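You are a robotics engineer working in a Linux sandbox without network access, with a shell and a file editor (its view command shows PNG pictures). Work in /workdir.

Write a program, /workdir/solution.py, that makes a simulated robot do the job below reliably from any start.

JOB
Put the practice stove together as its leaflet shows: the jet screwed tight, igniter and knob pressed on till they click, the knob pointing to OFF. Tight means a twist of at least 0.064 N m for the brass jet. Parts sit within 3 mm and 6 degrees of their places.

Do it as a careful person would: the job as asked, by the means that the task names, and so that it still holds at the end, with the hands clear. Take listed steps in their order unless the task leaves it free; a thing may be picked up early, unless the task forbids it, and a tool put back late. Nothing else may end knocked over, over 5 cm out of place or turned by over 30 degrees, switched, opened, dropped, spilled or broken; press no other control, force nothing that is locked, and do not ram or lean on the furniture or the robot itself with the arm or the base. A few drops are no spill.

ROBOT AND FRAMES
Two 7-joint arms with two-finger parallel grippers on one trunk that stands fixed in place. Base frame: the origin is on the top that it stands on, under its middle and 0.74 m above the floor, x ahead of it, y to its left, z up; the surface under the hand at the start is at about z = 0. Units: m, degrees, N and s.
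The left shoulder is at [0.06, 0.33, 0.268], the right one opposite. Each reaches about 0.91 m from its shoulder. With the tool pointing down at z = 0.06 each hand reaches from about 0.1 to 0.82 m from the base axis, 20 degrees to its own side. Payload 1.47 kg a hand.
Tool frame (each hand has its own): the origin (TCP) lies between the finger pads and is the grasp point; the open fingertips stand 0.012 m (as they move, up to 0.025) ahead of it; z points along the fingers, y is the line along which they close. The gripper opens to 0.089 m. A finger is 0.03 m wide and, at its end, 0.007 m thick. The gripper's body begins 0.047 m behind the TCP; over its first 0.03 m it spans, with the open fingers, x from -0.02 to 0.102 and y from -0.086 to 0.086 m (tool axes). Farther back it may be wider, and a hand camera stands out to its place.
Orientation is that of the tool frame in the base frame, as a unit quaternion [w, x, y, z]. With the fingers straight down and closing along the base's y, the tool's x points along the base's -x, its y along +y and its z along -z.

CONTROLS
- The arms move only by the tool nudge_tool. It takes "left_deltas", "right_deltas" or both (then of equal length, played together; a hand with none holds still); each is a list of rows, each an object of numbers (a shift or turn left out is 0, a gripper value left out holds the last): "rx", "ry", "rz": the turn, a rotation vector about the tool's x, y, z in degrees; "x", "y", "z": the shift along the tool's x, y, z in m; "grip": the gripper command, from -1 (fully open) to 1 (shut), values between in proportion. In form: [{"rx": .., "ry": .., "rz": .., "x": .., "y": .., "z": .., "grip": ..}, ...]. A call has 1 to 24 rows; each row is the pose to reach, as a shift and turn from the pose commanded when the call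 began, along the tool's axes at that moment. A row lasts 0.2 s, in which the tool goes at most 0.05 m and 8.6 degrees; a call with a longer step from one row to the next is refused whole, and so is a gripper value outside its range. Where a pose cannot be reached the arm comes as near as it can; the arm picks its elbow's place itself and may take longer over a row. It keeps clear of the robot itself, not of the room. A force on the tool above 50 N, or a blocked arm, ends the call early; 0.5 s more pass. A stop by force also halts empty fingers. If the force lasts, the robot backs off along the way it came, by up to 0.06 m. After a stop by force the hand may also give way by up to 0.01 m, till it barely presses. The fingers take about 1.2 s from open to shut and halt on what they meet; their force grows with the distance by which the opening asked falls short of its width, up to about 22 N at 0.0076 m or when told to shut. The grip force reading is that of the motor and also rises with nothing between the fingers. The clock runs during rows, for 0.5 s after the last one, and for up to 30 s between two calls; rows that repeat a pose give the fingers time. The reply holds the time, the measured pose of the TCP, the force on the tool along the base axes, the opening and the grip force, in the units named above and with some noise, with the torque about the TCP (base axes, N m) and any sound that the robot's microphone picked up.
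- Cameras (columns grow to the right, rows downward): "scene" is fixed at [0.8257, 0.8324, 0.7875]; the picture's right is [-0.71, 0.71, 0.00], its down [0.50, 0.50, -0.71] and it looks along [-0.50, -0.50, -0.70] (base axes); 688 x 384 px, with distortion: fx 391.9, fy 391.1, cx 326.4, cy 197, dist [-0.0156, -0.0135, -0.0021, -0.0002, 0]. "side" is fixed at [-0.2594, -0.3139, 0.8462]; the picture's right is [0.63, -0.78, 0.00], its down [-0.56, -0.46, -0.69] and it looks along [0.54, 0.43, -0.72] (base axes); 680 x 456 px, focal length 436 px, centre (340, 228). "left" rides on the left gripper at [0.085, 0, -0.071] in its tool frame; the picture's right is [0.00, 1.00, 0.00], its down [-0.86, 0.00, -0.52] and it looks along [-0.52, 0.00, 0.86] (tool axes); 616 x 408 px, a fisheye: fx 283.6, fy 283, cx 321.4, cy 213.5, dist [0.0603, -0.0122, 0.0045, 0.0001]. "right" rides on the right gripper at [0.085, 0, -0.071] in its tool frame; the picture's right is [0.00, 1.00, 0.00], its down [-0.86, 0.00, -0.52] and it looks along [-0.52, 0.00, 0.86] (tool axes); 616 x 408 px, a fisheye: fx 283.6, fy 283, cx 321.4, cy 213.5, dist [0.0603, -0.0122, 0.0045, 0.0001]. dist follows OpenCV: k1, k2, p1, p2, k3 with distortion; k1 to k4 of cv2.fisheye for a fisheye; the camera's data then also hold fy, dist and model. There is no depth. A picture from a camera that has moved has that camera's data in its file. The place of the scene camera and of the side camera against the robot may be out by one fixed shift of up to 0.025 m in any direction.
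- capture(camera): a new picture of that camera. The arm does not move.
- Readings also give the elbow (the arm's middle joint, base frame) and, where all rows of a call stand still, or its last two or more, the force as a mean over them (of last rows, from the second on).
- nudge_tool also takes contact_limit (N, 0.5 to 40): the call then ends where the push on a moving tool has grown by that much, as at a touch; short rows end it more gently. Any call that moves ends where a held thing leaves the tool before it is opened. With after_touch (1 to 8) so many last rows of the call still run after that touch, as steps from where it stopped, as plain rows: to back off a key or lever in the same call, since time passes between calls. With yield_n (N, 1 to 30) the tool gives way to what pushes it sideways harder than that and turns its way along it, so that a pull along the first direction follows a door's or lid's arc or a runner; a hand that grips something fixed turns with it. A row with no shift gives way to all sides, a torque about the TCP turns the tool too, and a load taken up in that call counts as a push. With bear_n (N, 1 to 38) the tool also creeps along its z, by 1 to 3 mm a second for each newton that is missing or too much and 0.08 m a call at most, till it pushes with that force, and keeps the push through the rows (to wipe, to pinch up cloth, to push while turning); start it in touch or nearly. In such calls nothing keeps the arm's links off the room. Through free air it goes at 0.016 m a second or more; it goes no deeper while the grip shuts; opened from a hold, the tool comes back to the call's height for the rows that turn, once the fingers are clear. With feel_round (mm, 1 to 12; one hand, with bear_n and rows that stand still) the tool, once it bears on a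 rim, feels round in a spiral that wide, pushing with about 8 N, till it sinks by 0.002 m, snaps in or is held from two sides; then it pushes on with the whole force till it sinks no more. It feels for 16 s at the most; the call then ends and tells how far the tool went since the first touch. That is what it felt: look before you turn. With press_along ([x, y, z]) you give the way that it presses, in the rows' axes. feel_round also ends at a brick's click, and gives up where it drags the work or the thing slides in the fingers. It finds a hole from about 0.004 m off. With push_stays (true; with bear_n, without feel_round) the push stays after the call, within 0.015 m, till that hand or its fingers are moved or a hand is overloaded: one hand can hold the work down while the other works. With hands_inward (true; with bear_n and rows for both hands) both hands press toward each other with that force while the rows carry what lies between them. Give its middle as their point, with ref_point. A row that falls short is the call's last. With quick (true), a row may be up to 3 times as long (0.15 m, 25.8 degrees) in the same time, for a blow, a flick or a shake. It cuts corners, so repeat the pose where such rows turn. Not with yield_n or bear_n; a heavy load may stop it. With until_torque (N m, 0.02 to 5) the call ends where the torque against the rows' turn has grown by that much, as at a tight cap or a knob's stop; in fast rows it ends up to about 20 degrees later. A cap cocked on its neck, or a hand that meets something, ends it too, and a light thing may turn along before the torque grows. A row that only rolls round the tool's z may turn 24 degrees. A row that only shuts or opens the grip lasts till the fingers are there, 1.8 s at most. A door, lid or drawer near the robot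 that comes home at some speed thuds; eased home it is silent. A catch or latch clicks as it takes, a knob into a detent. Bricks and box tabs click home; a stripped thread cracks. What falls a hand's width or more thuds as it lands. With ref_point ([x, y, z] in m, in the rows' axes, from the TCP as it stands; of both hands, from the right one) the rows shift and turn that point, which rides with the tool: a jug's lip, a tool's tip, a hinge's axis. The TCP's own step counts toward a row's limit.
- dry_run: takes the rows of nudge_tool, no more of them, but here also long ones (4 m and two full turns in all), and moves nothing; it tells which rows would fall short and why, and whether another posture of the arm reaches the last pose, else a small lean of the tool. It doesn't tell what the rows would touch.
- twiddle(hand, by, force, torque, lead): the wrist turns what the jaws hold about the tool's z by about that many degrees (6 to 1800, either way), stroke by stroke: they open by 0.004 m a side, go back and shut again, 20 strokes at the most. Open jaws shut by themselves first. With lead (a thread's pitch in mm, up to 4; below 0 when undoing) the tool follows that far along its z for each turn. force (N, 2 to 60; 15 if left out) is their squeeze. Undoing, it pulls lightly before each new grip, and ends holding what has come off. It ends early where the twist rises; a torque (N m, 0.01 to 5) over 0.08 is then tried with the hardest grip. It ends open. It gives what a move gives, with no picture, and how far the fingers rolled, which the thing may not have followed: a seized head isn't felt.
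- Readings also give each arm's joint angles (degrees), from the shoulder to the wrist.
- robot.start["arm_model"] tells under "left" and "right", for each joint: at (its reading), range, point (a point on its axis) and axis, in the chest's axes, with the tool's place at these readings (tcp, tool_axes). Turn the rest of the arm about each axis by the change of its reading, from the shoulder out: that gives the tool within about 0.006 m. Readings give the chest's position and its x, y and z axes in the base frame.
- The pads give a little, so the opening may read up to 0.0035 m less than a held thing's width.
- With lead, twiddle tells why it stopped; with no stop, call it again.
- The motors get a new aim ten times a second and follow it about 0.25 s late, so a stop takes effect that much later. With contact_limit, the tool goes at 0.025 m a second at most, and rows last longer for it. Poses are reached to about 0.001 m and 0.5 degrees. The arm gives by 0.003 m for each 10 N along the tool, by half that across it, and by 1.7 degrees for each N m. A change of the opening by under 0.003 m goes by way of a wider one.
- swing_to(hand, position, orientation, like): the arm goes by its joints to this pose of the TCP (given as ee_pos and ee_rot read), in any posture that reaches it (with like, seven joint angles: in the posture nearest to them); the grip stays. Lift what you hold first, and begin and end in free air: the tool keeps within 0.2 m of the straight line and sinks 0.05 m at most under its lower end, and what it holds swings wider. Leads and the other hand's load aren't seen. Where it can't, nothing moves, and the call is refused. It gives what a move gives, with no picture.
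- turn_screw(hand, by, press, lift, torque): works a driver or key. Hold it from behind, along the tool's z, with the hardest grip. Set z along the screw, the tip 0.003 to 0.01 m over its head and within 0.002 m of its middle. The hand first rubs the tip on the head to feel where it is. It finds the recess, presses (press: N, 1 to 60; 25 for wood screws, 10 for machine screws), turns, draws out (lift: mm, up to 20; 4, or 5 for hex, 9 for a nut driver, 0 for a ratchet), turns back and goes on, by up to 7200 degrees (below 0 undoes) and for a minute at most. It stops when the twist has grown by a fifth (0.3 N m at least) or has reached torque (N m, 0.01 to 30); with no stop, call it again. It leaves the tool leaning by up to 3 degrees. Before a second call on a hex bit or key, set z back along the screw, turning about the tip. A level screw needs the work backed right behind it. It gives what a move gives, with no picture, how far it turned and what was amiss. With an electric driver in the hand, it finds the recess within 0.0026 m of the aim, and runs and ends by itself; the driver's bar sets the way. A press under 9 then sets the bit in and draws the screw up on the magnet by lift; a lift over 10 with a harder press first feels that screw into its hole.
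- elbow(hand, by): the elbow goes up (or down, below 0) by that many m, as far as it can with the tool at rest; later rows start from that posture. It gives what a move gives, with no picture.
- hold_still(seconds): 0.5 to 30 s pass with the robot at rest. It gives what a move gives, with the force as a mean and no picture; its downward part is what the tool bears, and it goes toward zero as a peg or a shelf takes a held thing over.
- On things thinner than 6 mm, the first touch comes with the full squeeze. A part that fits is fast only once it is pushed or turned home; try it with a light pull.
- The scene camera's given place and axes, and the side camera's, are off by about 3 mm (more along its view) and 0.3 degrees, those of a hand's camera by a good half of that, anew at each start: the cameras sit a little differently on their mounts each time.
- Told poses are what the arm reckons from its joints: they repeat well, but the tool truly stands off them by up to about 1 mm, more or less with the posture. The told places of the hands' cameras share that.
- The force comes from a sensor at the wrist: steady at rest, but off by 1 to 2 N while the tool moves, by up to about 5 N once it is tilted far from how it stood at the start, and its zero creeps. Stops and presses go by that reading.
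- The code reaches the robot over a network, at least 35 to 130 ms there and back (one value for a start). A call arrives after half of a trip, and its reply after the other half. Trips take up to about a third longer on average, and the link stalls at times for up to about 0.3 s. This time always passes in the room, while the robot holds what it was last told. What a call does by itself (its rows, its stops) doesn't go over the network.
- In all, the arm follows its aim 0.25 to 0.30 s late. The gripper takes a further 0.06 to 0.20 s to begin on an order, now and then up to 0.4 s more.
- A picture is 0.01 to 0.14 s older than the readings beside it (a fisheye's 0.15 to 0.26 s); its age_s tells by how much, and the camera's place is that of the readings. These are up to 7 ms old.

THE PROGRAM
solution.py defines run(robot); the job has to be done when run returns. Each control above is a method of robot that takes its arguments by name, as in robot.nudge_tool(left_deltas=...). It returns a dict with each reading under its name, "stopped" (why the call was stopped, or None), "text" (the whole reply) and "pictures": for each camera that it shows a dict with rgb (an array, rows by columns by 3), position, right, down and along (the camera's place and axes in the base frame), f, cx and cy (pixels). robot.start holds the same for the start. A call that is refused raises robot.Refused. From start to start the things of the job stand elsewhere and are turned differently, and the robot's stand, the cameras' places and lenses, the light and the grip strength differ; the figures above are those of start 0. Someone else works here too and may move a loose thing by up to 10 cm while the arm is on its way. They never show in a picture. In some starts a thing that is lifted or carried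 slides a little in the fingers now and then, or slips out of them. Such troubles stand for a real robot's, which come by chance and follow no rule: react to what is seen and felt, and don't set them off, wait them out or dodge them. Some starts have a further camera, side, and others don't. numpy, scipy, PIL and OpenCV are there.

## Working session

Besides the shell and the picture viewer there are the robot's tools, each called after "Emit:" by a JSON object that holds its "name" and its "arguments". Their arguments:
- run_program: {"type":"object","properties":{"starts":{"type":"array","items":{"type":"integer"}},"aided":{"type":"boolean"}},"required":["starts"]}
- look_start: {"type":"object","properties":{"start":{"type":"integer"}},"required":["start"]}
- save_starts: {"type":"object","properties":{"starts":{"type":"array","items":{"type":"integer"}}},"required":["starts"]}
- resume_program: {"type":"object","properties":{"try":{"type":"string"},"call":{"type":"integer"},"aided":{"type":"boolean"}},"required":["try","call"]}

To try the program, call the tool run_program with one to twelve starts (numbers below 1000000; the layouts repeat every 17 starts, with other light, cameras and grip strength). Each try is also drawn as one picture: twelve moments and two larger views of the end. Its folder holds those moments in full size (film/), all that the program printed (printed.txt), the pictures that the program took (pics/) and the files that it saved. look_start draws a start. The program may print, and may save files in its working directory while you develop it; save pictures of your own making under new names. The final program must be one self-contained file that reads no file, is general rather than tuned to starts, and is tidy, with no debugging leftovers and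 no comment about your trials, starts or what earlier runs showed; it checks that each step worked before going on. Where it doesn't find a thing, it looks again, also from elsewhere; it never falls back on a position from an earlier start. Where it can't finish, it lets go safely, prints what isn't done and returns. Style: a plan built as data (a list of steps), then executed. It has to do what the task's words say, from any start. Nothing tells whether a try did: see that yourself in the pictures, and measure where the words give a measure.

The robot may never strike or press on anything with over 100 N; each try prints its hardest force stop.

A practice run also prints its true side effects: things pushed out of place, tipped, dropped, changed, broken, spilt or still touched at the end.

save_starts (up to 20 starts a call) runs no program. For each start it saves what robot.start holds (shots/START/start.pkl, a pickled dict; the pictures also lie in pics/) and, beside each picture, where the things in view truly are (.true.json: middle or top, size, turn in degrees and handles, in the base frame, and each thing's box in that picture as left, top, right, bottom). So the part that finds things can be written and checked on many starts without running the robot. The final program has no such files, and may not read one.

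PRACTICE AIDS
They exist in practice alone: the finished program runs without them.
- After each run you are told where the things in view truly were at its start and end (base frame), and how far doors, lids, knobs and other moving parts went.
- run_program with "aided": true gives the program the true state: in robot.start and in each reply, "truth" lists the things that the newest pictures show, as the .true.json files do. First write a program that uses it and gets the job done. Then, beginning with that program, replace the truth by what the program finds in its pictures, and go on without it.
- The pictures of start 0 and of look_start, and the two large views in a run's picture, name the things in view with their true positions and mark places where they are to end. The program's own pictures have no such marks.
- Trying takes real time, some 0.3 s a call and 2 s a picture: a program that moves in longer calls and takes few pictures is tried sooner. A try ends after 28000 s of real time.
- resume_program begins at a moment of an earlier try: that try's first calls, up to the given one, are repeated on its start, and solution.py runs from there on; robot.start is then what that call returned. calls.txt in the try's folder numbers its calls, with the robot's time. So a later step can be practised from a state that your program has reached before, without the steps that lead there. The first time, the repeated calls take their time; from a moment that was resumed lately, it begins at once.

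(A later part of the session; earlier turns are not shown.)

```bash
cd /workdir; cat src/00_head.py src/10_geometry.py src/20_kinematics.py src/30_camera.py
```

```text
import itertools
from dataclasses import dataclass, field, replace

import cv2
import numpy as np
from numpy.linalg import inv, norm
from scipy import ndimage
from scipy.sparse.csgraph import dijkstra
from scipy.spatial import ConvexHull
from scipy.spatial.transform import Rotation

# ---------------------------------------------------------------- geometry

UP = np.array([0.0, 0.0, 1.0])
TOOL_DOWN = np.diag([-1.0, 1.0, -1.0])


def spin(vector):
    """Rotation matrix of a rotation vector in degrees."""
    return Rotation.from_rotvec(vector, degrees=True).as_matrix()


def unspin(matrix):
    return Rotation.from_matrix(matrix).as_rotvec(degrees=True)


def frame(position=(0, 0, 0), rotation=np.eye(3)):
    pose = np.eye(4)
    pose[:3, :3], pose[:3, 3] = rotation, position
    return pose


def upright(x=0.0, y=0.0, z=0.0, yaw=0.0):
    return frame((x, y, z), spin((0, 0, yaw)))


def tool_pose(position, yaw, pitch=0.0, roll=0.0):
    """Fingers down; at yaw 0 the camera sits toward -x, and a pitch of 31 makes it look straight down."""
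    return frame(position, spin((0, 0, yaw)) @ TOOL_DOWN @ spin((0, pitch, 0)) @ spin((roll, 0, 0)))


def moved(pose, shift):
    """The pose shifted along the axes that it is given in."""
    return frame(pose[:3, 3] + shift, pose[:3, :3])


def drawn_back(tool, rise=0.0):
    """A leaning tool drawn back along its fingers, then raised."""
    return moved(tool, rise * UP - 0.025 * norm(tool[:2, 2]) * tool[:3, 2])


def apply(pose, points):
    return np.asarray(points, float) @ pose[:3, :3].T + pose[:3, 3]


def yaw_of(pose):
    return np.degrees(np.arctan2(pose[1, 0], pose[0, 0]))


def tilt_of(pose):
    return np.degrees(np.arccos(np.clip(pose[2, 2], -1, 1)))


def wrap(angle):
    return (angle + 180.0) % 360.0 - 180.0


def apart(a, b):
    """Level distance between two poses."""
    return norm(a[:2, 3] - b[:2, 3])


def circle(radius, z, x=0.0, y=0.0, count=36):
    angle = np.linspace(0, 2 * np.pi, count, endpoint=False)
    return np.c_[x + radius * np.cos(angle), y + radius * np.sin(angle), np.full(count, z)]


def lathe(*profile, x=0.0, y=0.0, count=36):
    """Corners of a round body with these (radius, height) pairs."""
    return np.vstack([circle(radius, z, x, y, count) for radius, z in profile])


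def box(xs, ys, zs):
    return np.array(list(itertools.product(xs, ys, zs)), float)


# ---------------------------------------------------------------- the arms' shape and reach

FULL_OPENING = 0.089
FINGER_HALF_WIDTH = 0.015

# Balls round the right arm as it stands straight up: link, x, y, z from the shoulder, radius. The left mirrors it.
ARM_BALLS = np.array([
    (0, 0, 0, -0.27, 0.064), (0, -0.06, 0, -0.24, 0.035), (0, 0, 0, -0.22, 0.05), (0, 0, 0, -0.19, 0.05),
    (0, 0, 0, -0.16, 0.05), (0, 0, 0, -0.13, 0.05), (1, 0, 0, -0.1, 0.05), (1, 0, 0, -0.07, 0.05),
    (1, 0, 0, -0.035, 0.052), (1, 0, 0, 0, 0.054), (2, 0, 0.06, 0, 0.058), (2, 0, 0.065, 0.06, 0.052),
    (2, 0, 0.055, 0.11, 0.055), (2, 0, 0, 0.12, 0.05), (2, 0, 0, 0.175, 0.05), (3, 0.015, -0.01, 0.235, 0.056),
    (3, 0.0525, 0.005, 0.293, 0.056), (4, 0.0525, -0.055, 0.293, 0.055), (4, 0.01, -0.055, 0.345, 0.055),
    (4, -0.025, -0.02, 0.39, 0.056), (4, -0.025, 0, 0.44, 0.046), (5, -0.025, -0.005, 0.49, 0.045),
    (5, -0.025, -0.05, 0.535, 0.04), (5, -0.025, -0.06, 0.585, 0.038), (5, -0.025, -0.05, 0.635, 0.042),
    (6, -0.03, 0, 0.635, 0.046), (6, -0.07, 0, 0.64, 0.046), (6, -0.101, 0, 0.625, 0.044),
    (6, -0.101, 0, 0.67, 0.044)])
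# Balls round the gripper's body and its camera: x, y, z in the tool frame, radius.
HAND_BALLS = np.array([
    (0, 0, -0.175, 0.045), (0, -0.012, -0.135, 0.042), (0, 0.012, -0.135, 0.042), (0, -0.02, -0.1, 0.037),
    (0, 0.02, -0.1, 0.037), (-0.04, 0, -0.1, 0.027), (0.055, 0, -0.113, 0.012), (0.093, 0, -0.084, 0.024),
    *((x, y, -0.062, 0.017) for x in (-0.013, 0.013) for y in (-0.038, -0.013, 0.013, 0.038))])


def fingertip(opening):
    """How far the fingertips stand ahead of the TCP; they swing on 55 mm links."""
    return 0.0253 - 1.05 * (0.055 - np.sqrt(0.055 ** 2 - (opening / 2 - 0.01) ** 2))


def hand_balls(opening):
    tip, side = fingertip(opening), opening / 2
    knuckle = np.array([np.interp(opening, (0, 0.045, 0.089), values)
                        for values in ((0.044, 0.064, 0.078), (-0.042, -0.049, -0.067))])
    root = np.array([side + 0.009, tip - 0.05])
    finger = [(x, side + 0.004, tip - 0.009, 0.005) for x in (-0.011, 0, 0.011)]
    finger += [(x, side + 0.006, tip - back, 0.008) for x in (-0.008, 0.008) for back in (0.02, 0.034)]
    finger += [(0, *(root + share * (knuckle - root)), 0.012) for share in (0, 0.5, 1)]
    return np.vstack([HAND_BALLS, finger, np.array(finger) * (1, -1, 1, 1)])


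@dataclass
class Solid:
    """A box, or an upright cylinder, that the arms keep clear of."""
    pose: np.ndarray
    half: tuple
    round: bool = False

    @staticmethod
    def block(pose, xs, ys, zs):
        low, high = np.array([xs, ys, zs]).T
        return Solid(pose @ frame((low + high) / 2), (high - low) / 2)

    @staticmethod
    def drum(pose, radius, height):
        return Solid(pose @ upright(z=height / 2), (radius, radius, height / 2), True)

    def distance(self, points):
        local = np.abs((points - self.pose[:3, 3]) @ self.pose[:3, :3])
        if self.round:
            local = np.stack([np.hypot(local[..., 0], local[..., 1]), local[..., 2]], -1)
        gap = local - self.half[-local.shape[-1]:]
        return norm(np.maximum(gap, 0), axis=-1) + np.minimum(gap.max(-1), 0)


TRUNK = [Solid.drum(upright(), 0.054, 0.09), Solid.block(upright(), (-0.12, 0.045), (-0.035, 0.035), (0.05, 0.16)),
         Solid.drum(upright(-0.085), 0.06, 0.9)]


class Chain:
    """Kinematics of one arm, for many postures at once. Angles are the joints' readings."""

    def __init__(self, start, name):
        model = start["arm_model"][name]
        chest = frame(start["chest position"], np.array(start["chest axes"]).T)
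        self.limits = np.array(model["range"], float)
        self.points = apply(chest, model["point"])
        self.axes = np.array(model["axis"]) @ chest[:3, :3].T
        self.axes /= norm(self.axes, axis=1, keepdims=True)
        self.tcp = chest @ frame(model["tcp"], Rotation.from_matrix(np.array(model["tool_axes"]).T).as_matrix())
        straight = self.links(-np.array([model["at"]]))[0]
        self.points = np.array([apply(link, point) for link, point in zip(straight, self.points)])
        self.axes = np.array([link[:3, :3] @ axis for link, axis in zip(straight, self.axes)])
        self.tcp = straight[-1] @ self.tcp
        self.shoulder = self.points[0]
        self.sense = np.sign(self.axes[0, 2])

    def links(self, postures):
        """How each of the eight links has moved from the straight posture."""
        links = np.tile(np.eye(4), (len(postures), 8, 1, 1))
        for joint, (point, axis) in enumerate(zip(self.points, self.axes)):
            angle = np.radians(postures[:, joint])[:, None, None]
            cross = np.cross(np.eye(3), axis)
            step = links[:, joint + 1]
            step[:, :3, :3] += np.sin(angle) * cross + (1 - np.cos(angle)) * (cross @ cross)
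            step[:, :3, 3] = point - step[:, :3, :3] @ point
            links[:, joint + 1] = links[:, joint] @ step
        return links

    def pose(self, posture):
        return self.links(np.array([posture]))[0, -1] @ self.tcp

    def points_at(self, postures):
        """Where the TCP is in each of the postures."""
        return (self.links(postures)[:, -1] @ self.tcp)[:, :3, 3]

    def solve(self, poses, seeds, rounds=30):
        """Postures near the seeds, with the third joint kept, and which of them reach their poses."""
        postures, free = np.array(seeds, float), [0, 1, 3, 4, 5, 6]
        for _ in range(rounds):
            links = self.links(postures)
            tool = links[:, -1] @ self.tcp
            turn = Rotation.from_matrix(poses[:, :3, :3] @ tool[:, :3, :3].transpose(0, 2, 1)).as_rotvec()
            error = np.c_[poses[:, :3, 3] - tool[:, :3, 3], 0.25 * turn]
            links = links[:, free]
            axes = np.einsum("njab,jb->nja", links[..., :3, :3], self.axes[free])
            points = np.einsum("njab,jb->nja", links[..., :3, :3], self.points[free]) + links[..., :3, 3]
            slope = np.concatenate([np.cross(axes, tool[:, None, :3, 3] - points), 0.25 * axes], axis=2)
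            step = np.linalg.solve(slope @ slope.transpose(0, 2, 1) + 2e-4 * np.eye(6), slope @ error[..., None])
            step = np.degrees(step[..., 0])
            postures[:, free] += step * np.minimum(1, 25 / (np.abs(step).max(1, keepdims=True) + 1e-9))
        postures[:, ::2] = wrap(postures[:, ::2])
        return postures, (norm(error, axis=1) < 2e-4) & (self.play(postures) > 4) & (postures[:, 3] > 25)

    def play(self, postures):
        """Degrees to the nearest joint limit."""
        return np.minimum(postures - self.limits[:, 0], self.limits[:, 1] - postures).min(-1)

    def postures_for(self, poses, twists=(0, -25, 25, -55, 55), wrists=(0, 165, -165)):
        """Postures that reach the poses, and the index of the pose for each."""
        index, seeds = [], []
        for number, pose in enumerate(poses):
            offset = pose[:3, 3] - 0.25 * pose[:3, 2] - self.shoulder
            bearing = np.degrees(np.arctan2(offset[1], offset[0]))
            lean, bend = (np.interp(norm(offset[:2]), (0.15, 0.4, 0.7), ends) for ends in ((-45, -10, 50), (165, 135, 55)))
            for twist, wrist in itertools.product(twists, wrists):
                roll = self.sense * (bearing - yaw_of(pose)) + wrist
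                seeds.append((self.sense * bearing - twist, lean, twist, bend, wrist,
                              (180 - lean - bend) * np.cos(np.radians(wrist)), roll))
                index.append(number)
        postures, good = self.solve(np.array(poses)[index], seeds)
        return postures[good], np.array(index)[good]

    def balls(self, postures, tool_balls):
        """Centres (posture, ball, 3) and radii of the balls round the arm, then of those that ride with the tool."""
        link = np.r_[ARM_BALLS[:, 0].astype(int), np.full(len(tool_balls), 7)]
        centres = np.vstack([ARM_BALLS[:, 1:4] * (1, self.sense, 1) + self.shoulder,
                             apply(self.tcp, tool_balls[:, :3])])
        links = self.links(postures)[:, link]
        return (np.einsum("nkab,kb->nka", links[..., :3, :3], centres) + links[..., :3, 3],
                np.r_[ARM_BALLS[:, 4], tool_balls[:, 3]])


# ---------------------------------------------------------------- pictures

CAMERA_MOUNT = frame((0.085, 0, -0.071), np.array([[0, 1, 0], [-0.8555, 0, -0.5178], [-0.5178, 0, 0.8555]]).T)
TABLE_COLOUR = np.array([0.76, 1.0, 0.835])

# Which pixels may belong to a material, from their lightness and their shares of red and of blue against green.
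COLOURS = {
    "table": lambda light, red, blue: (red < 0.88) & (blue > 0.66) & (blue < 0.97) & (light > 0.2),
    "brass": lambda light, red, blue: (blue < 0.62) & (red > 0.75) & (red < 1.7) & (light > 0.12),
    "wood": lambda light, red, blue: (red > 1.11) & (red < 1.7) & (blue > 0.5) & (blue < 0.85),
    "red": lambda light, red, blue: red > 1.5,
    "black": lambda light, red, blue: (red > 0.88) & (red < 1.2) & (blue > 0.8) & (light < 0.62) | (light < 0.2),
    "grey": lambda light, red, blue: (red > 0.88) & (red < 1.12) & (blue > 0.8) | (light < 0.2),
    "white": lambda light, red, blue: (red > 0.88) & (red < 1.12) & (blue > 0.8) & (light > 0.55),
    "pale": lambda light, red, blue: (red > 0.9) & (red < 1.15) & (blue > 0.72) & (light > 0.9),
    "lightest": lambda light, red, blue: (red > 0.95) & (light > 0.6),
}
# Weights of red, green and blue that make a thing stand out against what lies round it.
TONES = {"dark": (-0.33, -0.34, -0.33), "light": (0.33, 0.34, 0.33), "brass": (1.0, 0.0, -1.0),
         "red": (1.0, -1.0, 0.0), "not green": (1.5, -2.5, 1.0)}


def camera_aimed(target, distance, yaw, pitch):
    """The tool pose whose camera looks at a point from this distance."""
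    pose = tool_pose((0, 0, 0), yaw, pitch)
    return moved(pose, target - apply(pose @ CAMERA_MOUNT, (0, 0, distance)))


def finger_shape(opening):
    """Convex pieces that hold the two fingers, in the tool frame."""
    tip, side = fingertip(opening), opening / 2
    knuckle = np.interp(opening, (0, 0.045, 0.089), (0.044, 0.064, 0.078))
    pieces = [box((-0.015, 0.015), (side, side + 0.007), (tip - 0.05, tip)),
              box((-0.016, 0.016), (side + 0.002, side + 0.0135), (tip - 0.05, tip - 0.016)),
              np.vstack([box((-0.014, 0.014), (side + 0.003, side + 0.018), (tip - 0.06, tip - 0.04)),
                         box((-0.008, 0.012), (knuckle + 0.008,), (-0.075, -0.042))])]
    return pieces + [piece * (1, -1, 1) for piece in pieces]


class View:
    """One picture of a hand's fisheye camera, with its colours set against the table's."""

    def __init__(self, picture, arm):
        self.arm = arm
        axes = np.array([picture["right"], picture["down"], picture["along"]]).T
        self.told = frame(picture["position"], Rotation.from_matrix(axes).as_matrix())
        self.tool, self.opening = arm.pose, arm.opening
        self.robot_balls = [each.chain.balls(each.posture[None], HAND_BALLS if each is not arm else NO_BALLS)
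                            for each in arm.rig.arms]
        self.focal, self.centre = np.array([picture["f"], picture["fy"]]), np.array([picture["cx"], picture["cy"]])
        self.bend = np.array([picture["dist"][3], 0, picture["dist"][2], 0, picture["dist"][1], 0,
                              picture["dist"][0], 0, 1, 0])
        rgb = picture["rgb"].astype(np.float32)
        self.size = rgb.shape[:2]
        sample = rgb[::4, ::4].reshape(-1, 3)
        green = sample[(sample[:, 0] < 0.9 * sample[:, 1]) & (sample[:, 2] < 0.92 * sample[:, 1]) & (sample[:, 1] > 30)]
        if len(green) > 1500 or arm.balance is None:
            arm.balance = TABLE_COLOUR / np.median(green if len(green) else sample, axis=0)
        self.rgb = rgb * arm.balance.astype(np.float32)
        self.masks = {}

    @property
    def pose(self):
        return self.told @ self.arm.mount_error

    def pixels(self, points):
        """Where points of the camera's frame appear."""
        across = norm(points[..., :2], axis=-1, keepdims=True) + 1e-12
        angle = np.minimum(np.arctan2(across, points[..., 2:]), 1.7)
        return self.centre + self.focal * points[..., :2] / across * np.polyval(self.bend, angle)

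    def project(self, points):
        return self.pixels(apply(inv(self.pose), points))

    def rays(self, pixels):
        """Directions in the base frame."""
        flat = (pixels - self.centre) / self.focal
        radius = norm(flat, axis=-1, keepdims=True) + 1e-12
        angles = np.linspace(0, 1.7, 300)
        angle = np.interp(radius, np.polyval(self.bend, angles), angles)
        return np.concatenate([flat / radius * np.sin(angle), np.cos(angle)], -1) @ self.pose[:3, :3].T

    def read(self, mask, pixels, outside=False):
        """The mask's values at these pixels."""
        column, row = np.rint(pixels[..., 0]).astype(int), np.rint(pixels[..., 1]).astype(int)
        inside = (column >= 0) & (row >= 0) & (column < self.size[1]) & (row < self.size[0])
        return np.where(inside, mask[row * inside, column * inside], outside)

    def colour(self, name):
        if name.startswith("not "):
            return ~self.colour(name[4:])
        if name not in self.masks:
            red, green, blue = cv2.split(cv2.GaussianBlur(self.rgb, (0, 0), 0.8) + 0.01)
            self.masks[name] = COLOURS[name](green, red / green, blue / green)
        return self.masks[name]

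    def shows(self, depth, points, pixels):
        """Which of the points (in the camera's frame) nothing hides at these pixels."""
        return self.read(depth, pixels, 0) > norm(points, axis=-1) - 0.005

    def tints(self, colour, points, depth):
        """For those of the points that are in view, whether they show this colour."""
        points = apply(inv(self.pose), points)
        pixels = self.pixels(points)
        return self.read(self.colour(colour), pixels[self.shows(depth, points, pixels)])

    def outline(self, points, spacing):
        """Even samples round a convex body given in the camera's frame, as weights of its corners."""
        ahead = (points / norm(points, axis=1, keepdims=True)).mean(0)
        across = np.cross(ahead, (0, 1, 0.01))
        flat = points @ np.c_[across, np.cross(ahead, across)] / np.maximum(points @ ahead, 1e-4)[:, None]
        first = cv2.convexHull(flat.astype(np.float32), returnPoints=False)[:, 0]
        second = np.roll(first, -1)
        lengths = norm(self.pixels(points[second]) - self.pixels(points[first]), axis=1) + 1e-9
        ends = np.cumsum(lengths)
        along = np.linspace(0, ends[-1], max(24, int(ends[-1] / spacing)), endpoint=False)
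        side = np.searchsorted(ends, along, side="right")
        return first[side], second[side], 1 - (ends[side] - along)[:, None] / lengths[side, None]

    def polygon(self, points, pose):
        points = apply(inv(self.pose) @ pose, points)
        first, second, share = self.outline(points, 2)
        return self.pixels(points[first] * (1 - share) + points[second] * share)

    def fill(self, bodies, pose, grow=0):
        """The pixels that convex bodies cover."""
        mask = np.zeros(self.size, np.uint8)
        for body in bodies:
            cv2.fillPoly(mask, [np.rint(self.polygon(body, pose) * 8).astype(np.int32)], 1, shift=3)
        if grow:
            mask = cv2.dilate(mask, cv2.getStructuringElement(cv2.MORPH_ELLIPSE, (2 * grow + 1, 2 * grow + 1)))
        return mask.astype(bool)

    def blind(self):
        """The pixels that show the gripper or the lens's dark border."""
        row, column = np.indices(self.size)
        border = (np.hypot(column - self.centre[0], row - self.centre[1]) > 318) | (row > 378)
        return border | self.fill(finger_shape(self.opening), self.tool, 2 if self.arm.calibrated else 8)

    def depth(self, solids=(), masked=False):
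        """How far each pixel sees before it meets the robot or one of the solids; 0 where it is blind or masked."""
        row, column = np.indices(self.size)[:, 1::3, 1::3]
        rays, eye = self.rays(np.stack([column, row], -1)).astype(np.float32), self.pose[:3, 3]
        depth = np.full(row.shape, 9.0)
        for solid in [*TRUNK, *solids]:
            start, way = apply(inv(solid.pose), eye), rays @ solid.pose[:3, :3] + 1e-12
            half = np.add(solid.half, (0.003, 0.003, 0))
            near, far = np.sort([(-half - start) / way, (half - start) / way], axis=0)
            near = np.maximum(near.max(-1), 0)
            depth = np.minimum(depth, np.where(near < far.min(-1), near, 9))
        for (centres,), radii in self.robot_balls:
            for centre, radius in zip(centres - eye, radii):
                along = rays @ centre
                hit = along > np.sqrt(max(centre @ centre - radius ** 2, 0))
                depth[hit] = np.minimum(depth[hit], along[hit] - radius)
        depth = cv2.resize(depth.astype(np.float32), self.size[::-1], interpolation=cv2.INTER_NEAREST)
        return depth * ~(self.blind() | masked)

    def edges(self, pixels, normals, tone, reach):
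        """How far out along each normal the strongest edge lies, and its strength."""
        steps = np.arange(-reach - 1, reach + 1.01, 0.25)
        profile = 0
        for aside in (-0.7, 0, 0.7):
            spots = ((pixels + aside * normals[:, ::-1] * (1, -1))[:, None]
                     + steps[:, None] * normals[:, None]).astype(np.float32)
            profile = profile + cv2.remap(self.rgb, spots[..., 0], spots[..., 1], cv2.INTER_CUBIC) / 3
        slope = 4 * ndimage.gaussian_filter1d(profile, 2.5, axis=1, order=1, mode="nearest")[:, 3:-3]
        slope = norm(slope, axis=2) / 1.7 if tone == "any" else -slope @ TONES[tone]
        before, peak, after = slope[:, :-2], slope[:, 1:-1], slope[:, 2:]
        best = (np.arange(len(slope)), np.where((peak >= before) & (peak >= after), peak, 0).argmax(1))
        before, peak, after = before[best], peak[best], after[best]
        offset = 0.125 * np.clip((before - after) / np.minimum(before - 2 * peak + after, -1e-9), -2, 2)
        return steps[4:-4][best[1]] + offset, peak * (peak >= before) * (peak >= after)


# ---------------------------------------------------------------- fitting shapes to pictures

@dataclass
class Piece:
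    """A convex piece of a thing; its outline is an edge in the picture where no solid piece covers it."""
    points: np.ndarray
    tone: str = None
    solid: bool = True
    lowest: float = -1.0


@dataclass
class Fit:
    pose: np.ndarray
    support: float
    count: int


def nudged(change):
    return frame(change[:3], spin(change[3:6]))


def edge_samples(view, pieces, seen_as, depth, reach):
    """Points on the pieces' outlines (in their own frame), with their normals and their edges in the picture."""
    pose = view.pose @ seen_as
    covers = [cv2.erode(view.fill([piece.points], pose).astype(np.uint8), None).astype(bool)
              if piece.solid and len(pieces) > 1 else None for piece in pieces]
    found = []
    for piece in pieces:
        corners = apply(seen_as, piece.points)
        if piece.tone is None or corners[:, 2].min() < 0.01:
            continue
        first, second, share = view.outline(corners, 2.5)
        points = piece.points[first] * (1 - share) + piece.points[second] * share
        pixels = view.pixels(apply(seen_as, points))
        normals = view.pixels(apply(seen_as, points + 0.01 * (piece.points[second] - piece.points[first]))) - pixels
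        normals = normals[:, ::-1] * (1, -1) / (norm(normals, axis=1, keepdims=True) + 1e-12)
        normals *= np.sign(((pixels - pixels.mean(0)) * normals).sum())
        keep = points[:, 2] > piece.lowest
        for beside in (pixels + 2 * normals, pixels - normals):
            keep &= view.shows(depth, apply(seen_as, points), beside)
        for other, cover in zip(pieces, covers):
            if piece.solid and cover is not None and other is not piece:
                keep &= ~view.read(cover, pixels + 2 * normals)
        if keep.any():
            offset, strength = view.edges(pixels[keep], normals[keep], piece.tone, reach)
            found.append((points[keep], normals[keep], pixels[keep] + offset[:, None] * normals[keep], strength))
    if not found:
        return np.zeros((0, 3)), np.zeros((0, 2)), np.zeros((0, 2)), np.zeros(0)
    return [np.concatenate(column) for column in zip(*found)]


def solve_outlines(views, depths, pieces, seen_as, spread, reach):
    """The changes that lay the pieces' outlines on the pictures' edges, the share that fits, and their count.

    seen_as(changes) gives the thing's pose in each camera's frame; spread is how large each change is likely to be."""
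    spread, scaled = np.r_[spread, 0.3], np.zeros(len(spread) + 1)
    for reach in (*np.geomspace(reach, 2, 4), 2):
        samples = [edge_samples(view, pieces, pose, depth, reach)
                   for view, pose, depth in zip(views, seen_as(scaled * spread), depths)]
        trust = np.clip(np.concatenate([sample[3] for sample in samples]) / 0.03 - 0.5, 0, 1)

        def misses(trial):
            return np.concatenate([((view.pixels(apply(pose, points)) - edge) * normals).sum(1) + trial[-1] * spread[-1]
                                   for view, pose, (points, normals, edge, _)
                                   in zip(views, seen_as(trial * spread), samples)])

        miss = misses(scaled)
        slope = np.array([misses(scaled + 0.01 * unit) - miss for unit in np.eye(len(scaled))]).T / 0.01
        step = np.zeros(len(scaled))
        for width in np.geomspace(reach, 0.2 * reach, 10):
            weight = trust / (1 + ((miss + slope @ step) / width) ** 2)
            step = -np.linalg.solve(slope.T @ (slope * weight[:, None]) + np.eye(len(scaled)),
                                    slope.T @ (weight * miss) + scaled)
        scaled += step
    fitting = (np.abs(misses(scaled)) < 0.8) & (trust > 0.3)
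    return (scaled * spread)[:-1], fitting.sum() / max(len(fitting), 1), len(fitting)


def fit(views, depths, pieces, pose, spread, reach=6, about=None):
    """Refines a thing's pose. spread holds the likely shifts (m) and turns (degrees) in the frame about, or its own."""
    about = pose if about is None else about

    def changed(change):
        return about @ nudged(change) @ inv(about) @ pose

    change, support, count = solve_outlines(
        views, depths, pieces, lambda change: [inv(view.pose) @ changed(change) for view in views], spread, reach)
    return Fit(changed(change), support, count)
```

```bash
cd /workdir; cat src/35_search.py src/40_motion.py
```

```text
# ---------------------------------------------------------------- searching pictures

class Overhead:
    """Pictures laid together as maps of a stretch of the table, at any height."""

    def __init__(self, views, depths, middle, half, cell):
        self.views, self.depths, self.cell = views, depths, cell
        xs, ys = (centre + np.arange(-size, size, cell) for centre, size in zip(middle, half))
        self.grid = np.stack(np.meshgrid(xs, ys, 0, indexing="ij"), -1)[:, :, 0].astype(np.float32)
        self.levels = {}

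    def tally(self, level):
        """How well the views show each cell at this level, and their votes for each colour."""
        seen, votes = 0, dict.fromkeys(COLOURS, 0)
        for view, depth in zip(self.views, self.depths):
            points = apply(inv(view.pose), self.grid + level * self.cell * UP).astype(np.float32)
            pixels = view.pixels(points).astype(np.float32)
            weight = (0.5 / norm(points, axis=-1)) ** 4 * view.shows(depth, points, pixels)
            seen = seen + weight
            for colour in votes:
                votes[colour] += weight * cv2.remap(view.colour(colour).astype(np.float32), pixels, None, cv2.INTER_LINEAR)
        return seen, votes

    def layer(self, colour, level):
        """How surely each cell has this colour; a cell that no view shows gets a low guess."""
        if level not in self.levels:
            self.levels[level] = self.tally(level)
        seen, votes = self.levels[level]
        return ((seen - votes[colour[4:]] if colour.startswith("not ") else votes[colour]) + 0.003) / (seen + 0.01)

    def best(self, spots, yaws, allowed=True, height=0.0):
        """The likeliest place of a thing whose spots show these colours, as (score, pose)."""
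        (rows, columns), layers, found = self.grid.shape[:2], {}, []
        for yaw in yaws:
            score = 1
            for colour, points in spots:
                total = np.zeros((rows, columns), np.float32)
                for row, column, level in np.rint(apply(upright(z=height, yaw=yaw), points) / self.cell).astype(int):
                    if (colour, level) not in layers:
                        layers[colour, level] = self.layer(colour, level)
                    part = layers[colour, level][max(row, 0):max(rows + row, 0), max(column, 0):max(columns + column, 0)]
                    total[max(-row, 0):, max(-column, 0):][:part.shape[0], :part.shape[1]] += part[:rows, :columns]
                score = score * total / len(points)
            score = cv2.GaussianBlur(score, (0, 0), 1) * allowed
            cell = np.unravel_index(score.argmax(), score.shape)
            found.append((score[cell], upright(*self.grid[cell][:2], height, yaw)))
        return max(found, key=lambda each: each[0])

    def tumble(self, colour, inside, outside, allowed, top):
        """The likeliest poses of a thing that may lie any way up, as (score, pose); a swarm of guesses climbs to them."""
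        votes = np.stack([self.layer(colour, level) * allowed for level in range(int(top / self.cell))], -1)
        votes, corner = np.pad(votes, 1), self.grid[0, 0] - self.cell
        middle, chance = inside.mean(0), np.random.default_rng(0)
        points = (np.r_[inside, outside] - middle).astype(np.float32)

        def score(turns, places):
            cells = (points @ turns.as_matrix().transpose(0, 2, 1) + (places - corner)[:, None]) / self.cell
            found = votes[tuple(np.clip(np.rint(cells).astype(int), 0, np.array(votes.shape) - 1).T)]
            return (found[:len(inside)] ** 2).mean(0) * (1 - found[len(inside):] ** 4).mean(0)

        odds = votes.ravel().astype(float) ** 8 + 1e-30
        anchors = np.c_[np.unravel_index(chance.choice(odds.size, 12000, p=odds / odds.sum()), votes.shape)]
        turns = Rotation.from_quat(chance.normal(size=(len(anchors), 4)))
        places = corner + anchors * self.cell - turns.apply(points[chance.integers(len(inside), size=len(anchors))])
        keep = np.argsort(-score(turns, places))[:150]
        for stride in np.geomspace(1, 0.08, 24):
            parents = np.repeat(keep, 30)
            noise = stride * chance.normal(size=(len(parents), 6)) * (np.arange(len(parents)) % 30 > 0)[:, None]
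            turns = Rotation.from_rotvec(25 * noise[:, 3:], degrees=True) * turns[parents]
            places = places[parents] + 0.15 * np.ptp(inside, axis=0).max() * noise[:, :3]
            scores = score(turns, places)
            keep = scores.reshape(-1, 30).argmax(1) + np.arange(0, len(scores), 30)
        return [(scores[each], frame(places[each], turns[each].as_matrix()) @ frame(-middle))
                for each in keep[np.argsort(-scores[keep])]]
# ---------------------------------------------------------------- moving the arms

SELF_MARGIN = 0.024
JOINT_WEIGHTS = np.array([1, 1.5, 1, 1, 0.7, 0.7, 0.2])
NO_BALLS = np.zeros((0, 4))
LOWER_ARM = np.flatnonzero(ARM_BALLS[:, 0] <= 2)
FIRST_MOVING = np.flatnonzero(ARM_BALLS[:, 0] >= 2)[0]
FIRST_OUTER = np.flatnonzero(ARM_BALLS[:, 0] >= 5)[0]


class Trouble(Exception):
    """Something went wrong that another attempt may mend."""


class Refusal(Trouble):
    """The robot does not take a call."""


class Dropped(Trouble):
    """The held part has left the fingers, with the tool at about this pose."""

    def __init__(self, tool):
        super().__init__("it slipped out of the fingers")
        self.tool = tool


class Missing(Trouble):
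    """The part does not lie as it was thought to."""


class Hopeless(Exception):
    """The job cannot be finished."""


def shortest_way(nodes, tolls, passable):
    """The cheapest chain of passable steps from the first posture to the second."""
    lengths = (norm((nodes[:, None] - nodes) * JOINT_WEIGHTS, axis=2) + 4) * (tolls[:, None] + tolls)
    checked = set()
    while True:
        distance, before = dijkstra(lengths, indices=0, return_predecessors=True)
        if not np.isfinite(distance[1]):
            return None
        path = [1]
        while path[0] != 0:
            path.insert(0, before[path[0]])
        for a, b in set(zip(path, path[1:])) - checked:
            checked.add((a, b))
            if not passable(nodes[a], nodes[b]):
                lengths[a, b] = lengths[b, a] = np.inf
        if np.isfinite(lengths[path[:-1], path[1:]]).all():
            return list(nodes[path[1:]])


def grow_together(ends, limits, passable):
    """Grows random trees of postures from both ends; returns the branches on which they meet."""
    chance, trees = np.random.default_rng(0), [[[end]] for end in ends]

    def extend(tree, aim, strides):
        branch = tree[np.argmin(norm((np.array([each[-1] for each in tree]) - aim) * JOINT_WEIGHTS, axis=1))]
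        for _ in range(strides):
            node = branch[-1] + (aim - branch[-1]) * min(1, 15 / (norm((aim - branch[-1]) * JOINT_WEIGHTS) + 1e-9))
            if np.allclose(branch[-1], aim) or not passable(branch[-1], node):
                break
            branch = branch + [node]
            tree.append(branch)
        return branch

    for _ in range(500):
        trees.sort(key=len)
        middle = ends[0] + chance.uniform() * (ends[1] - ends[0])
        first = extend(trees[0], np.clip(middle + chance.normal(0, 45, 7), *limits.T), 3)
        second = extend(trees[1], first[-1], 40)
        if np.allclose(first[-1], second[-1]):
            return np.array(first + second[:-1])
    return np.zeros((0, 7))


class Rig:
    """The robot, its newest readings and the things that its arms must keep clear of."""

    def __init__(self, robot):
        self.robot = robot
        self.now = dict(robot.start)
        self.solids, self.heard = {}, ""
        self.arms = [Arm(self, "left"), Arm(self, "right")]

    def call(self, control, **arguments):
        try:
            reply = getattr(self.robot, control)(**arguments)
        except self.robot.Refused as refusal:
            raise Refusal(f"{control} was refused: {refusal}") from refusal
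        self.now.update(reply)
        self.heard += "".join(line for line in reply["text"].splitlines() if line.startswith("heard"))
        return reply

    def obstacles(self, without=()):
        return [solid for name, group in self.solids.items() if name not in without for solid in group]


class Arm:
    def __init__(self, rig, name):
        self.rig, self.name = rig, name
        self.chain = Chain(rig.robot.start, name)
        self.mount_error, self.calibrated, self.balance = np.eye(4), False, None
        self.load, self.held_width, self.checked_at = NO_BALLS, None, self.pose
        self.side = np.sign(self.chain.shoulder[1])
        self.rest = np.array([-35.0, -35, 0, 135, 0, 80, -90])

    def reading(self, name):
        return np.array(self.rig.now[f"{self.name}_{name}"], float)

    @property
    def other(self):
        return next(arm for arm in self.rig.arms if arm is not self)

    @property
    def posture(self):
        return self.reading("joint angles")

    @property
    def opening(self):
        return float(np.clip(self.reading("opening"), 0, FULL_OPENING))

    @property
    def pose(self):
        return frame(self.reading("ee_pos"), Rotation.from_quat(np.roll(self.reading("ee_rot"), -1)).as_matrix())

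    def tool_balls(self):
        return np.vstack([hand_balls(self.opening), self.load])

    def take(self, load):
        """Notes that the fingers now hold a load, given as balls in the tool frame, or nothing."""
        self.load, self.held_width = (NO_BALLS, None) if load is None else (load, self.opening)

    def clearance(self, postures, tool_balls, obstacles, other_posture=None):
        """For each posture, the least gap to the obstacles and, beyond the margin it keeps, to the robot itself."""
        centres, radii = self.chain.balls(postures, tool_balls)
        others, other_radii = self.other.chain.balls(
            np.array([self.other.posture if other_posture is None else other_posture]), self.other.tool_balls())

        def between(first, first_radii, second, second_radii):
            squares = ((first ** 2).sum(-1)[:, :, None] + (second ** 2).sum(-1)[:, None]
                       - 2 * first @ second.transpose(0, 2, 1))
            return (np.sqrt(np.maximum(squares, 0)) - first_radii[:, None] - second_radii).min((1, 2))

        moving, moving_radii = centres[:, FIRST_MOVING:], radii[FIRST_MOVING:]
        own = [between(moving, moving_radii, others, other_radii),
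               between(centres[:, FIRST_OUTER:], radii[FIRST_OUTER:], centres[:, LOWER_ARM], radii[LOWER_ARM]),
               *((solid.distance(moving) - moving_radii).min(1) for solid in TRUNK)]
        fingers = 0.03 * (moving_radii < 0.009)
        return np.min([3 * (np.min(own, axis=0) - SELF_MARGIN), (moving[..., 2] - moving_radii + fingers).min(1),
                       *((solid.distance(moving) - moving_radii).min(1) for solid in obstacles)], axis=0)

    def awkwardness(self, postures):
        """Plain postures, with the elbow up and no joint near its limit, cost least."""
        near_limit = np.maximum(0, 1 - self.chain.play(postures) / 8) + np.maximum(0, np.abs(postures[:, 6]) - 135) / 25
        return (np.abs(postures[:, 2]) / 80 + np.abs(postures[:, 4]) / 120 + near_limit
                + np.maximum(0, 55 - postures[:, 3]) / 30 + np.maximum(0, postures[:, 3] - 166) / 6)

    def options(self, poses, tool_balls, obstacles, back_off=0.0, wrist=None):
        """Clear postures for the poses, best first, as (cost, index of the pose, posture).

        With back_off, the way up from the pose must be clear as well; the posture is that of its upper end.
        With wrist, the sixth joint has to bend to that side."""
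        centres = np.array([apply(pose, tool_balls[:, :3]) for pose in poses])
        gaps = np.array([centres[..., 2], *(solid.distance(centres) for solid in TRUNK + obstacles)])
        gaps = (gaps - tool_balls[:, 3]).min((0, 2))
        if gaps.max() < 0.002:
            return []
        postures, index = self.chain.postures_for(np.array(poses)[gaps >= 0.002])
        index = np.flatnonzero(gaps >= 0.002)[index]
        if wrist is not None:
            keep = postures[:, 5] * wrist > 0
            postures, index = postures[keep], index[keep]
        gap, cost = np.full(len(index), np.inf), np.zeros(len(index))
        for rise in np.linspace(0, back_off, 1 + int(np.ceil(back_off / 0.04))):
            if not len(index):
                return []
            raised = np.array([moved(poses[number], rise * UP) for number in index])
            postures, good = self.chain.solve(raised, postures, rounds=6)
            gap = np.minimum(gap, self.clearance(postures, tool_balls, obstacles, self.other.rest))
            cost = np.maximum(cost, self.awkwardness(postures))
            good &= gap > 0.002
            postures, index, gap, cost = postures[good], index[good], gap[good], cost[good]
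        cost += 2 * np.maximum(0, 1 - gap / 0.025) ** 2
        return [(cost[number], index[number], postures[number]) for number in np.argsort(cost)]

    def detours(self, start, goal):
        """Postures worth passing through: along the way at several heights, and round the shoulder higher up."""
        low, high = sorted(self.chain.pose(end)[2, 3] for end in (start, goal))
        poses, seeds = [], []
        for share, pull in [*itertools.product((0, 1), (0, -0.4)), *itertools.product((0.25, 0.5, 0.75), (0, 0.3))]:
            seed = start + share * (goal - start)
            pose = self.chain.pose(seed)
            pose[:2, 3] += pull * (self.chain.shoulder[:2] - pose[:2, 3])
            for height in (low, high, high + 0.05, high + 0.12, high + 0.22):
                poses.append(frame((*pose[:2, 3], height), pose[:3, :3]))
                seeds.append(seed)
        raised, good = self.chain.solve(np.array(poses), seeds, rounds=12)
        ring = [(bearing, lean, 0, bend, 0, 180 - lean - bend, end[6]) if end[5] > 0 else
                (bearing, lean, 0, bend, 165 * np.sign(end[4]), lean + bend - 180, end[6])
                for bearing in np.linspace(start[0], goal[0], 3) for lean, bend in ((-45, 140), (-15, 110))
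                for end in (start, goal)]
        return np.vstack([raised[good], ring])

    def route(self, start, goal, balls, obstacles, other_posture=None, low=False):
        """A short clear way by the joints to a posture, as a list of postures; None if none is found."""
        ends = np.array([start, goal])
        room = self.clearance(ends, balls, obstacles, other_posture) - 0.002

        def clear(postures):
            """Close to its ends the way may be as tight as these are."""
            away = norm(self.chain.points_at(postures)[:, None] - self.chain.points_at(ends), axis=2)
            needed = np.minimum(margin, (room + slope * away).min(1))
            return self.clearance(postures, balls, obstacles, other_posture) >= needed

        def passable(first, second):
            return clear(np.linspace(first, second, 3 + int(np.abs(first - second).max() / 2.5))).all()

        nodes = self.detours(*ends)
        for margin, slope, sought in ((0.025, 0.15, False), (0.014, 0.08, False), (0.012, 0.05, True)):
            if sought:
                nodes = grow_together(ends, self.chain.limits + (6, -6), passable)
            between = np.vstack([ends, nodes[clear(nodes)]]) if len(nodes) else ends
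            heights = self.chain.points_at(between)[:, 2] if low else np.ones(len(between))
            way = shortest_way(between, 0.05 + heights, passable)
            if way:
                return way
        return None

    def check(self, reply):
        way, self.checked_at = (self.pose - self.checked_at)[:3, 3], self.pose
        if self.held_width is not None and ("left the tool" in (reply["stopped"] or "")
                                            or self.opening < min(0.5 * self.held_width, self.held_width - 0.001)):
            raise Dropped(moved(self.pose, -way / 2))
        return reply

    def travel(self, goal):
        """Goes to a posture through free air; False if no way is found."""
        if np.abs(self.posture - goal).max() < 1.5 and apart(self.pose, self.chain.pose(goal)) < 0.001:
            return True
        way = self.route(self.posture, goal, self.tool_balls(), self.rig.obstacles(), low=len(self.load))
        if way is None:
            return False
        for node in way:
            start = self.posture
            stride = (15, 15, 15, 15, 30, 30, 60) if len(self.load) else (45, 45, 45, 45, 45, 45, 360)
            shares = list(np.linspace(0, 1, 2 + int((np.abs(node - start) / stride).max()))[1:])
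            if start[5] * node[5] < 0:
                shares.append(start[5] / (start[5] - node[5]))
            for share in sorted(shares):
                posture = start + share * (node - start)
                pose = self.chain.pose(posture)
                try:
                    reply = self.rig.call("swing_to", hand=self.name, position=pose[:3, 3].tolist(),
                                          orientation=np.roll(Rotation.from_matrix(pose[:3, :3]).as_quat(), 1).tolist(),
                                          like=posture.tolist())
                except Refusal:
                    return False
                if self.check(reply)["stopped"]:
                    raise Trouble(f"the {self.name} arm was stopped on its way: {reply['stopped']}")
        return True

    def park(self):
        if np.abs(self.posture - self.rest).max() > 5 and not self.travel(self.rest):
            raise Trouble(f"the {self.name} arm finds no way to its rest")

    def go_to_any(self, poses):
        """Goes to the handiest of the poses; returns it, or None."""
        self.other.park()
        wrist = None if self.held_width is None else self.posture[5]
        options = self.options(poses, self.tool_balls(), self.rig.obstacles(), wrist=wrist)
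        options.sort(key=lambda option: option[0] + np.abs(option[2] - self.posture).max() / 150)
        for _, number, posture in options[:8]:
            if self.travel(posture):
                return poses[number]
        return None

    def rows_to(self, pose, step):
        change = inv(self.pose) @ pose
        change = np.r_[change[:3, 3], unspin(change[:3, :3])]
        count = int(np.ceil(max(norm(change[:3]) / step, norm(change[3:]) / 8, 0.01)))
        count = min(count, 24)
        return [dict(zip(("x", "y", "z", "rx", "ry", "rz"), (change * row / count).tolist()))
                for row in range(1, count + 1)]

    def nudge(self, rows, **how):
        return self.check(self.rig.call("nudge_tool", **{f"{self.name}_deltas": rows}, **how))

    def move(self, pose, step=0.02, **how):
        """Moves the tool in a straight line; True if it met something."""
        return bool(self.nudge(self.rows_to(pose, step), **how)["stopped"])

    def approach(self, pose):
        """Comes down to a grip, at the last along the fingers, and stops at a touch."""
        if norm(pose[:2, 2]) < 0.1 or not self.move(drawn_back(pose), 0.005, contact_limit=4):
            self.move(pose, 0.005, contact_limit=4)

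    def withdraw(self, rise):
        if norm(self.pose[:2, 2]) > 0.1:
            self.move(drawn_back(self.pose), 0.01)
        self.move(moved(self.pose, rise * UP), 0.01)

    def settle(self, pose):
        """Moves to a pose nearby as exactly as the arm can."""
        for _ in range(3):
            self.move(pose)
            miss = inv(self.pose) @ pose
            if norm(miss[:3, 3]) < 0.00025 and norm(unspin(miss[:3, :3])) < 0.3:
                return
        if norm(miss[:3, 3]) > 0.002:
            raise Trouble(f"the {self.name} arm does not reach its aim")

    def set_opening(self, opening):
        if abs(self.opening - opening) > 0.001:
            self.nudge([{"grip": float(np.clip(1 - 2 * opening / FULL_OPENING, -1, 1))}])

    def look(self):
        self.check(self.rig.call("hold_still", seconds=0.5))
        return View(self.rig.call("capture", camera=self.name)["pictures"][self.name], self)
```

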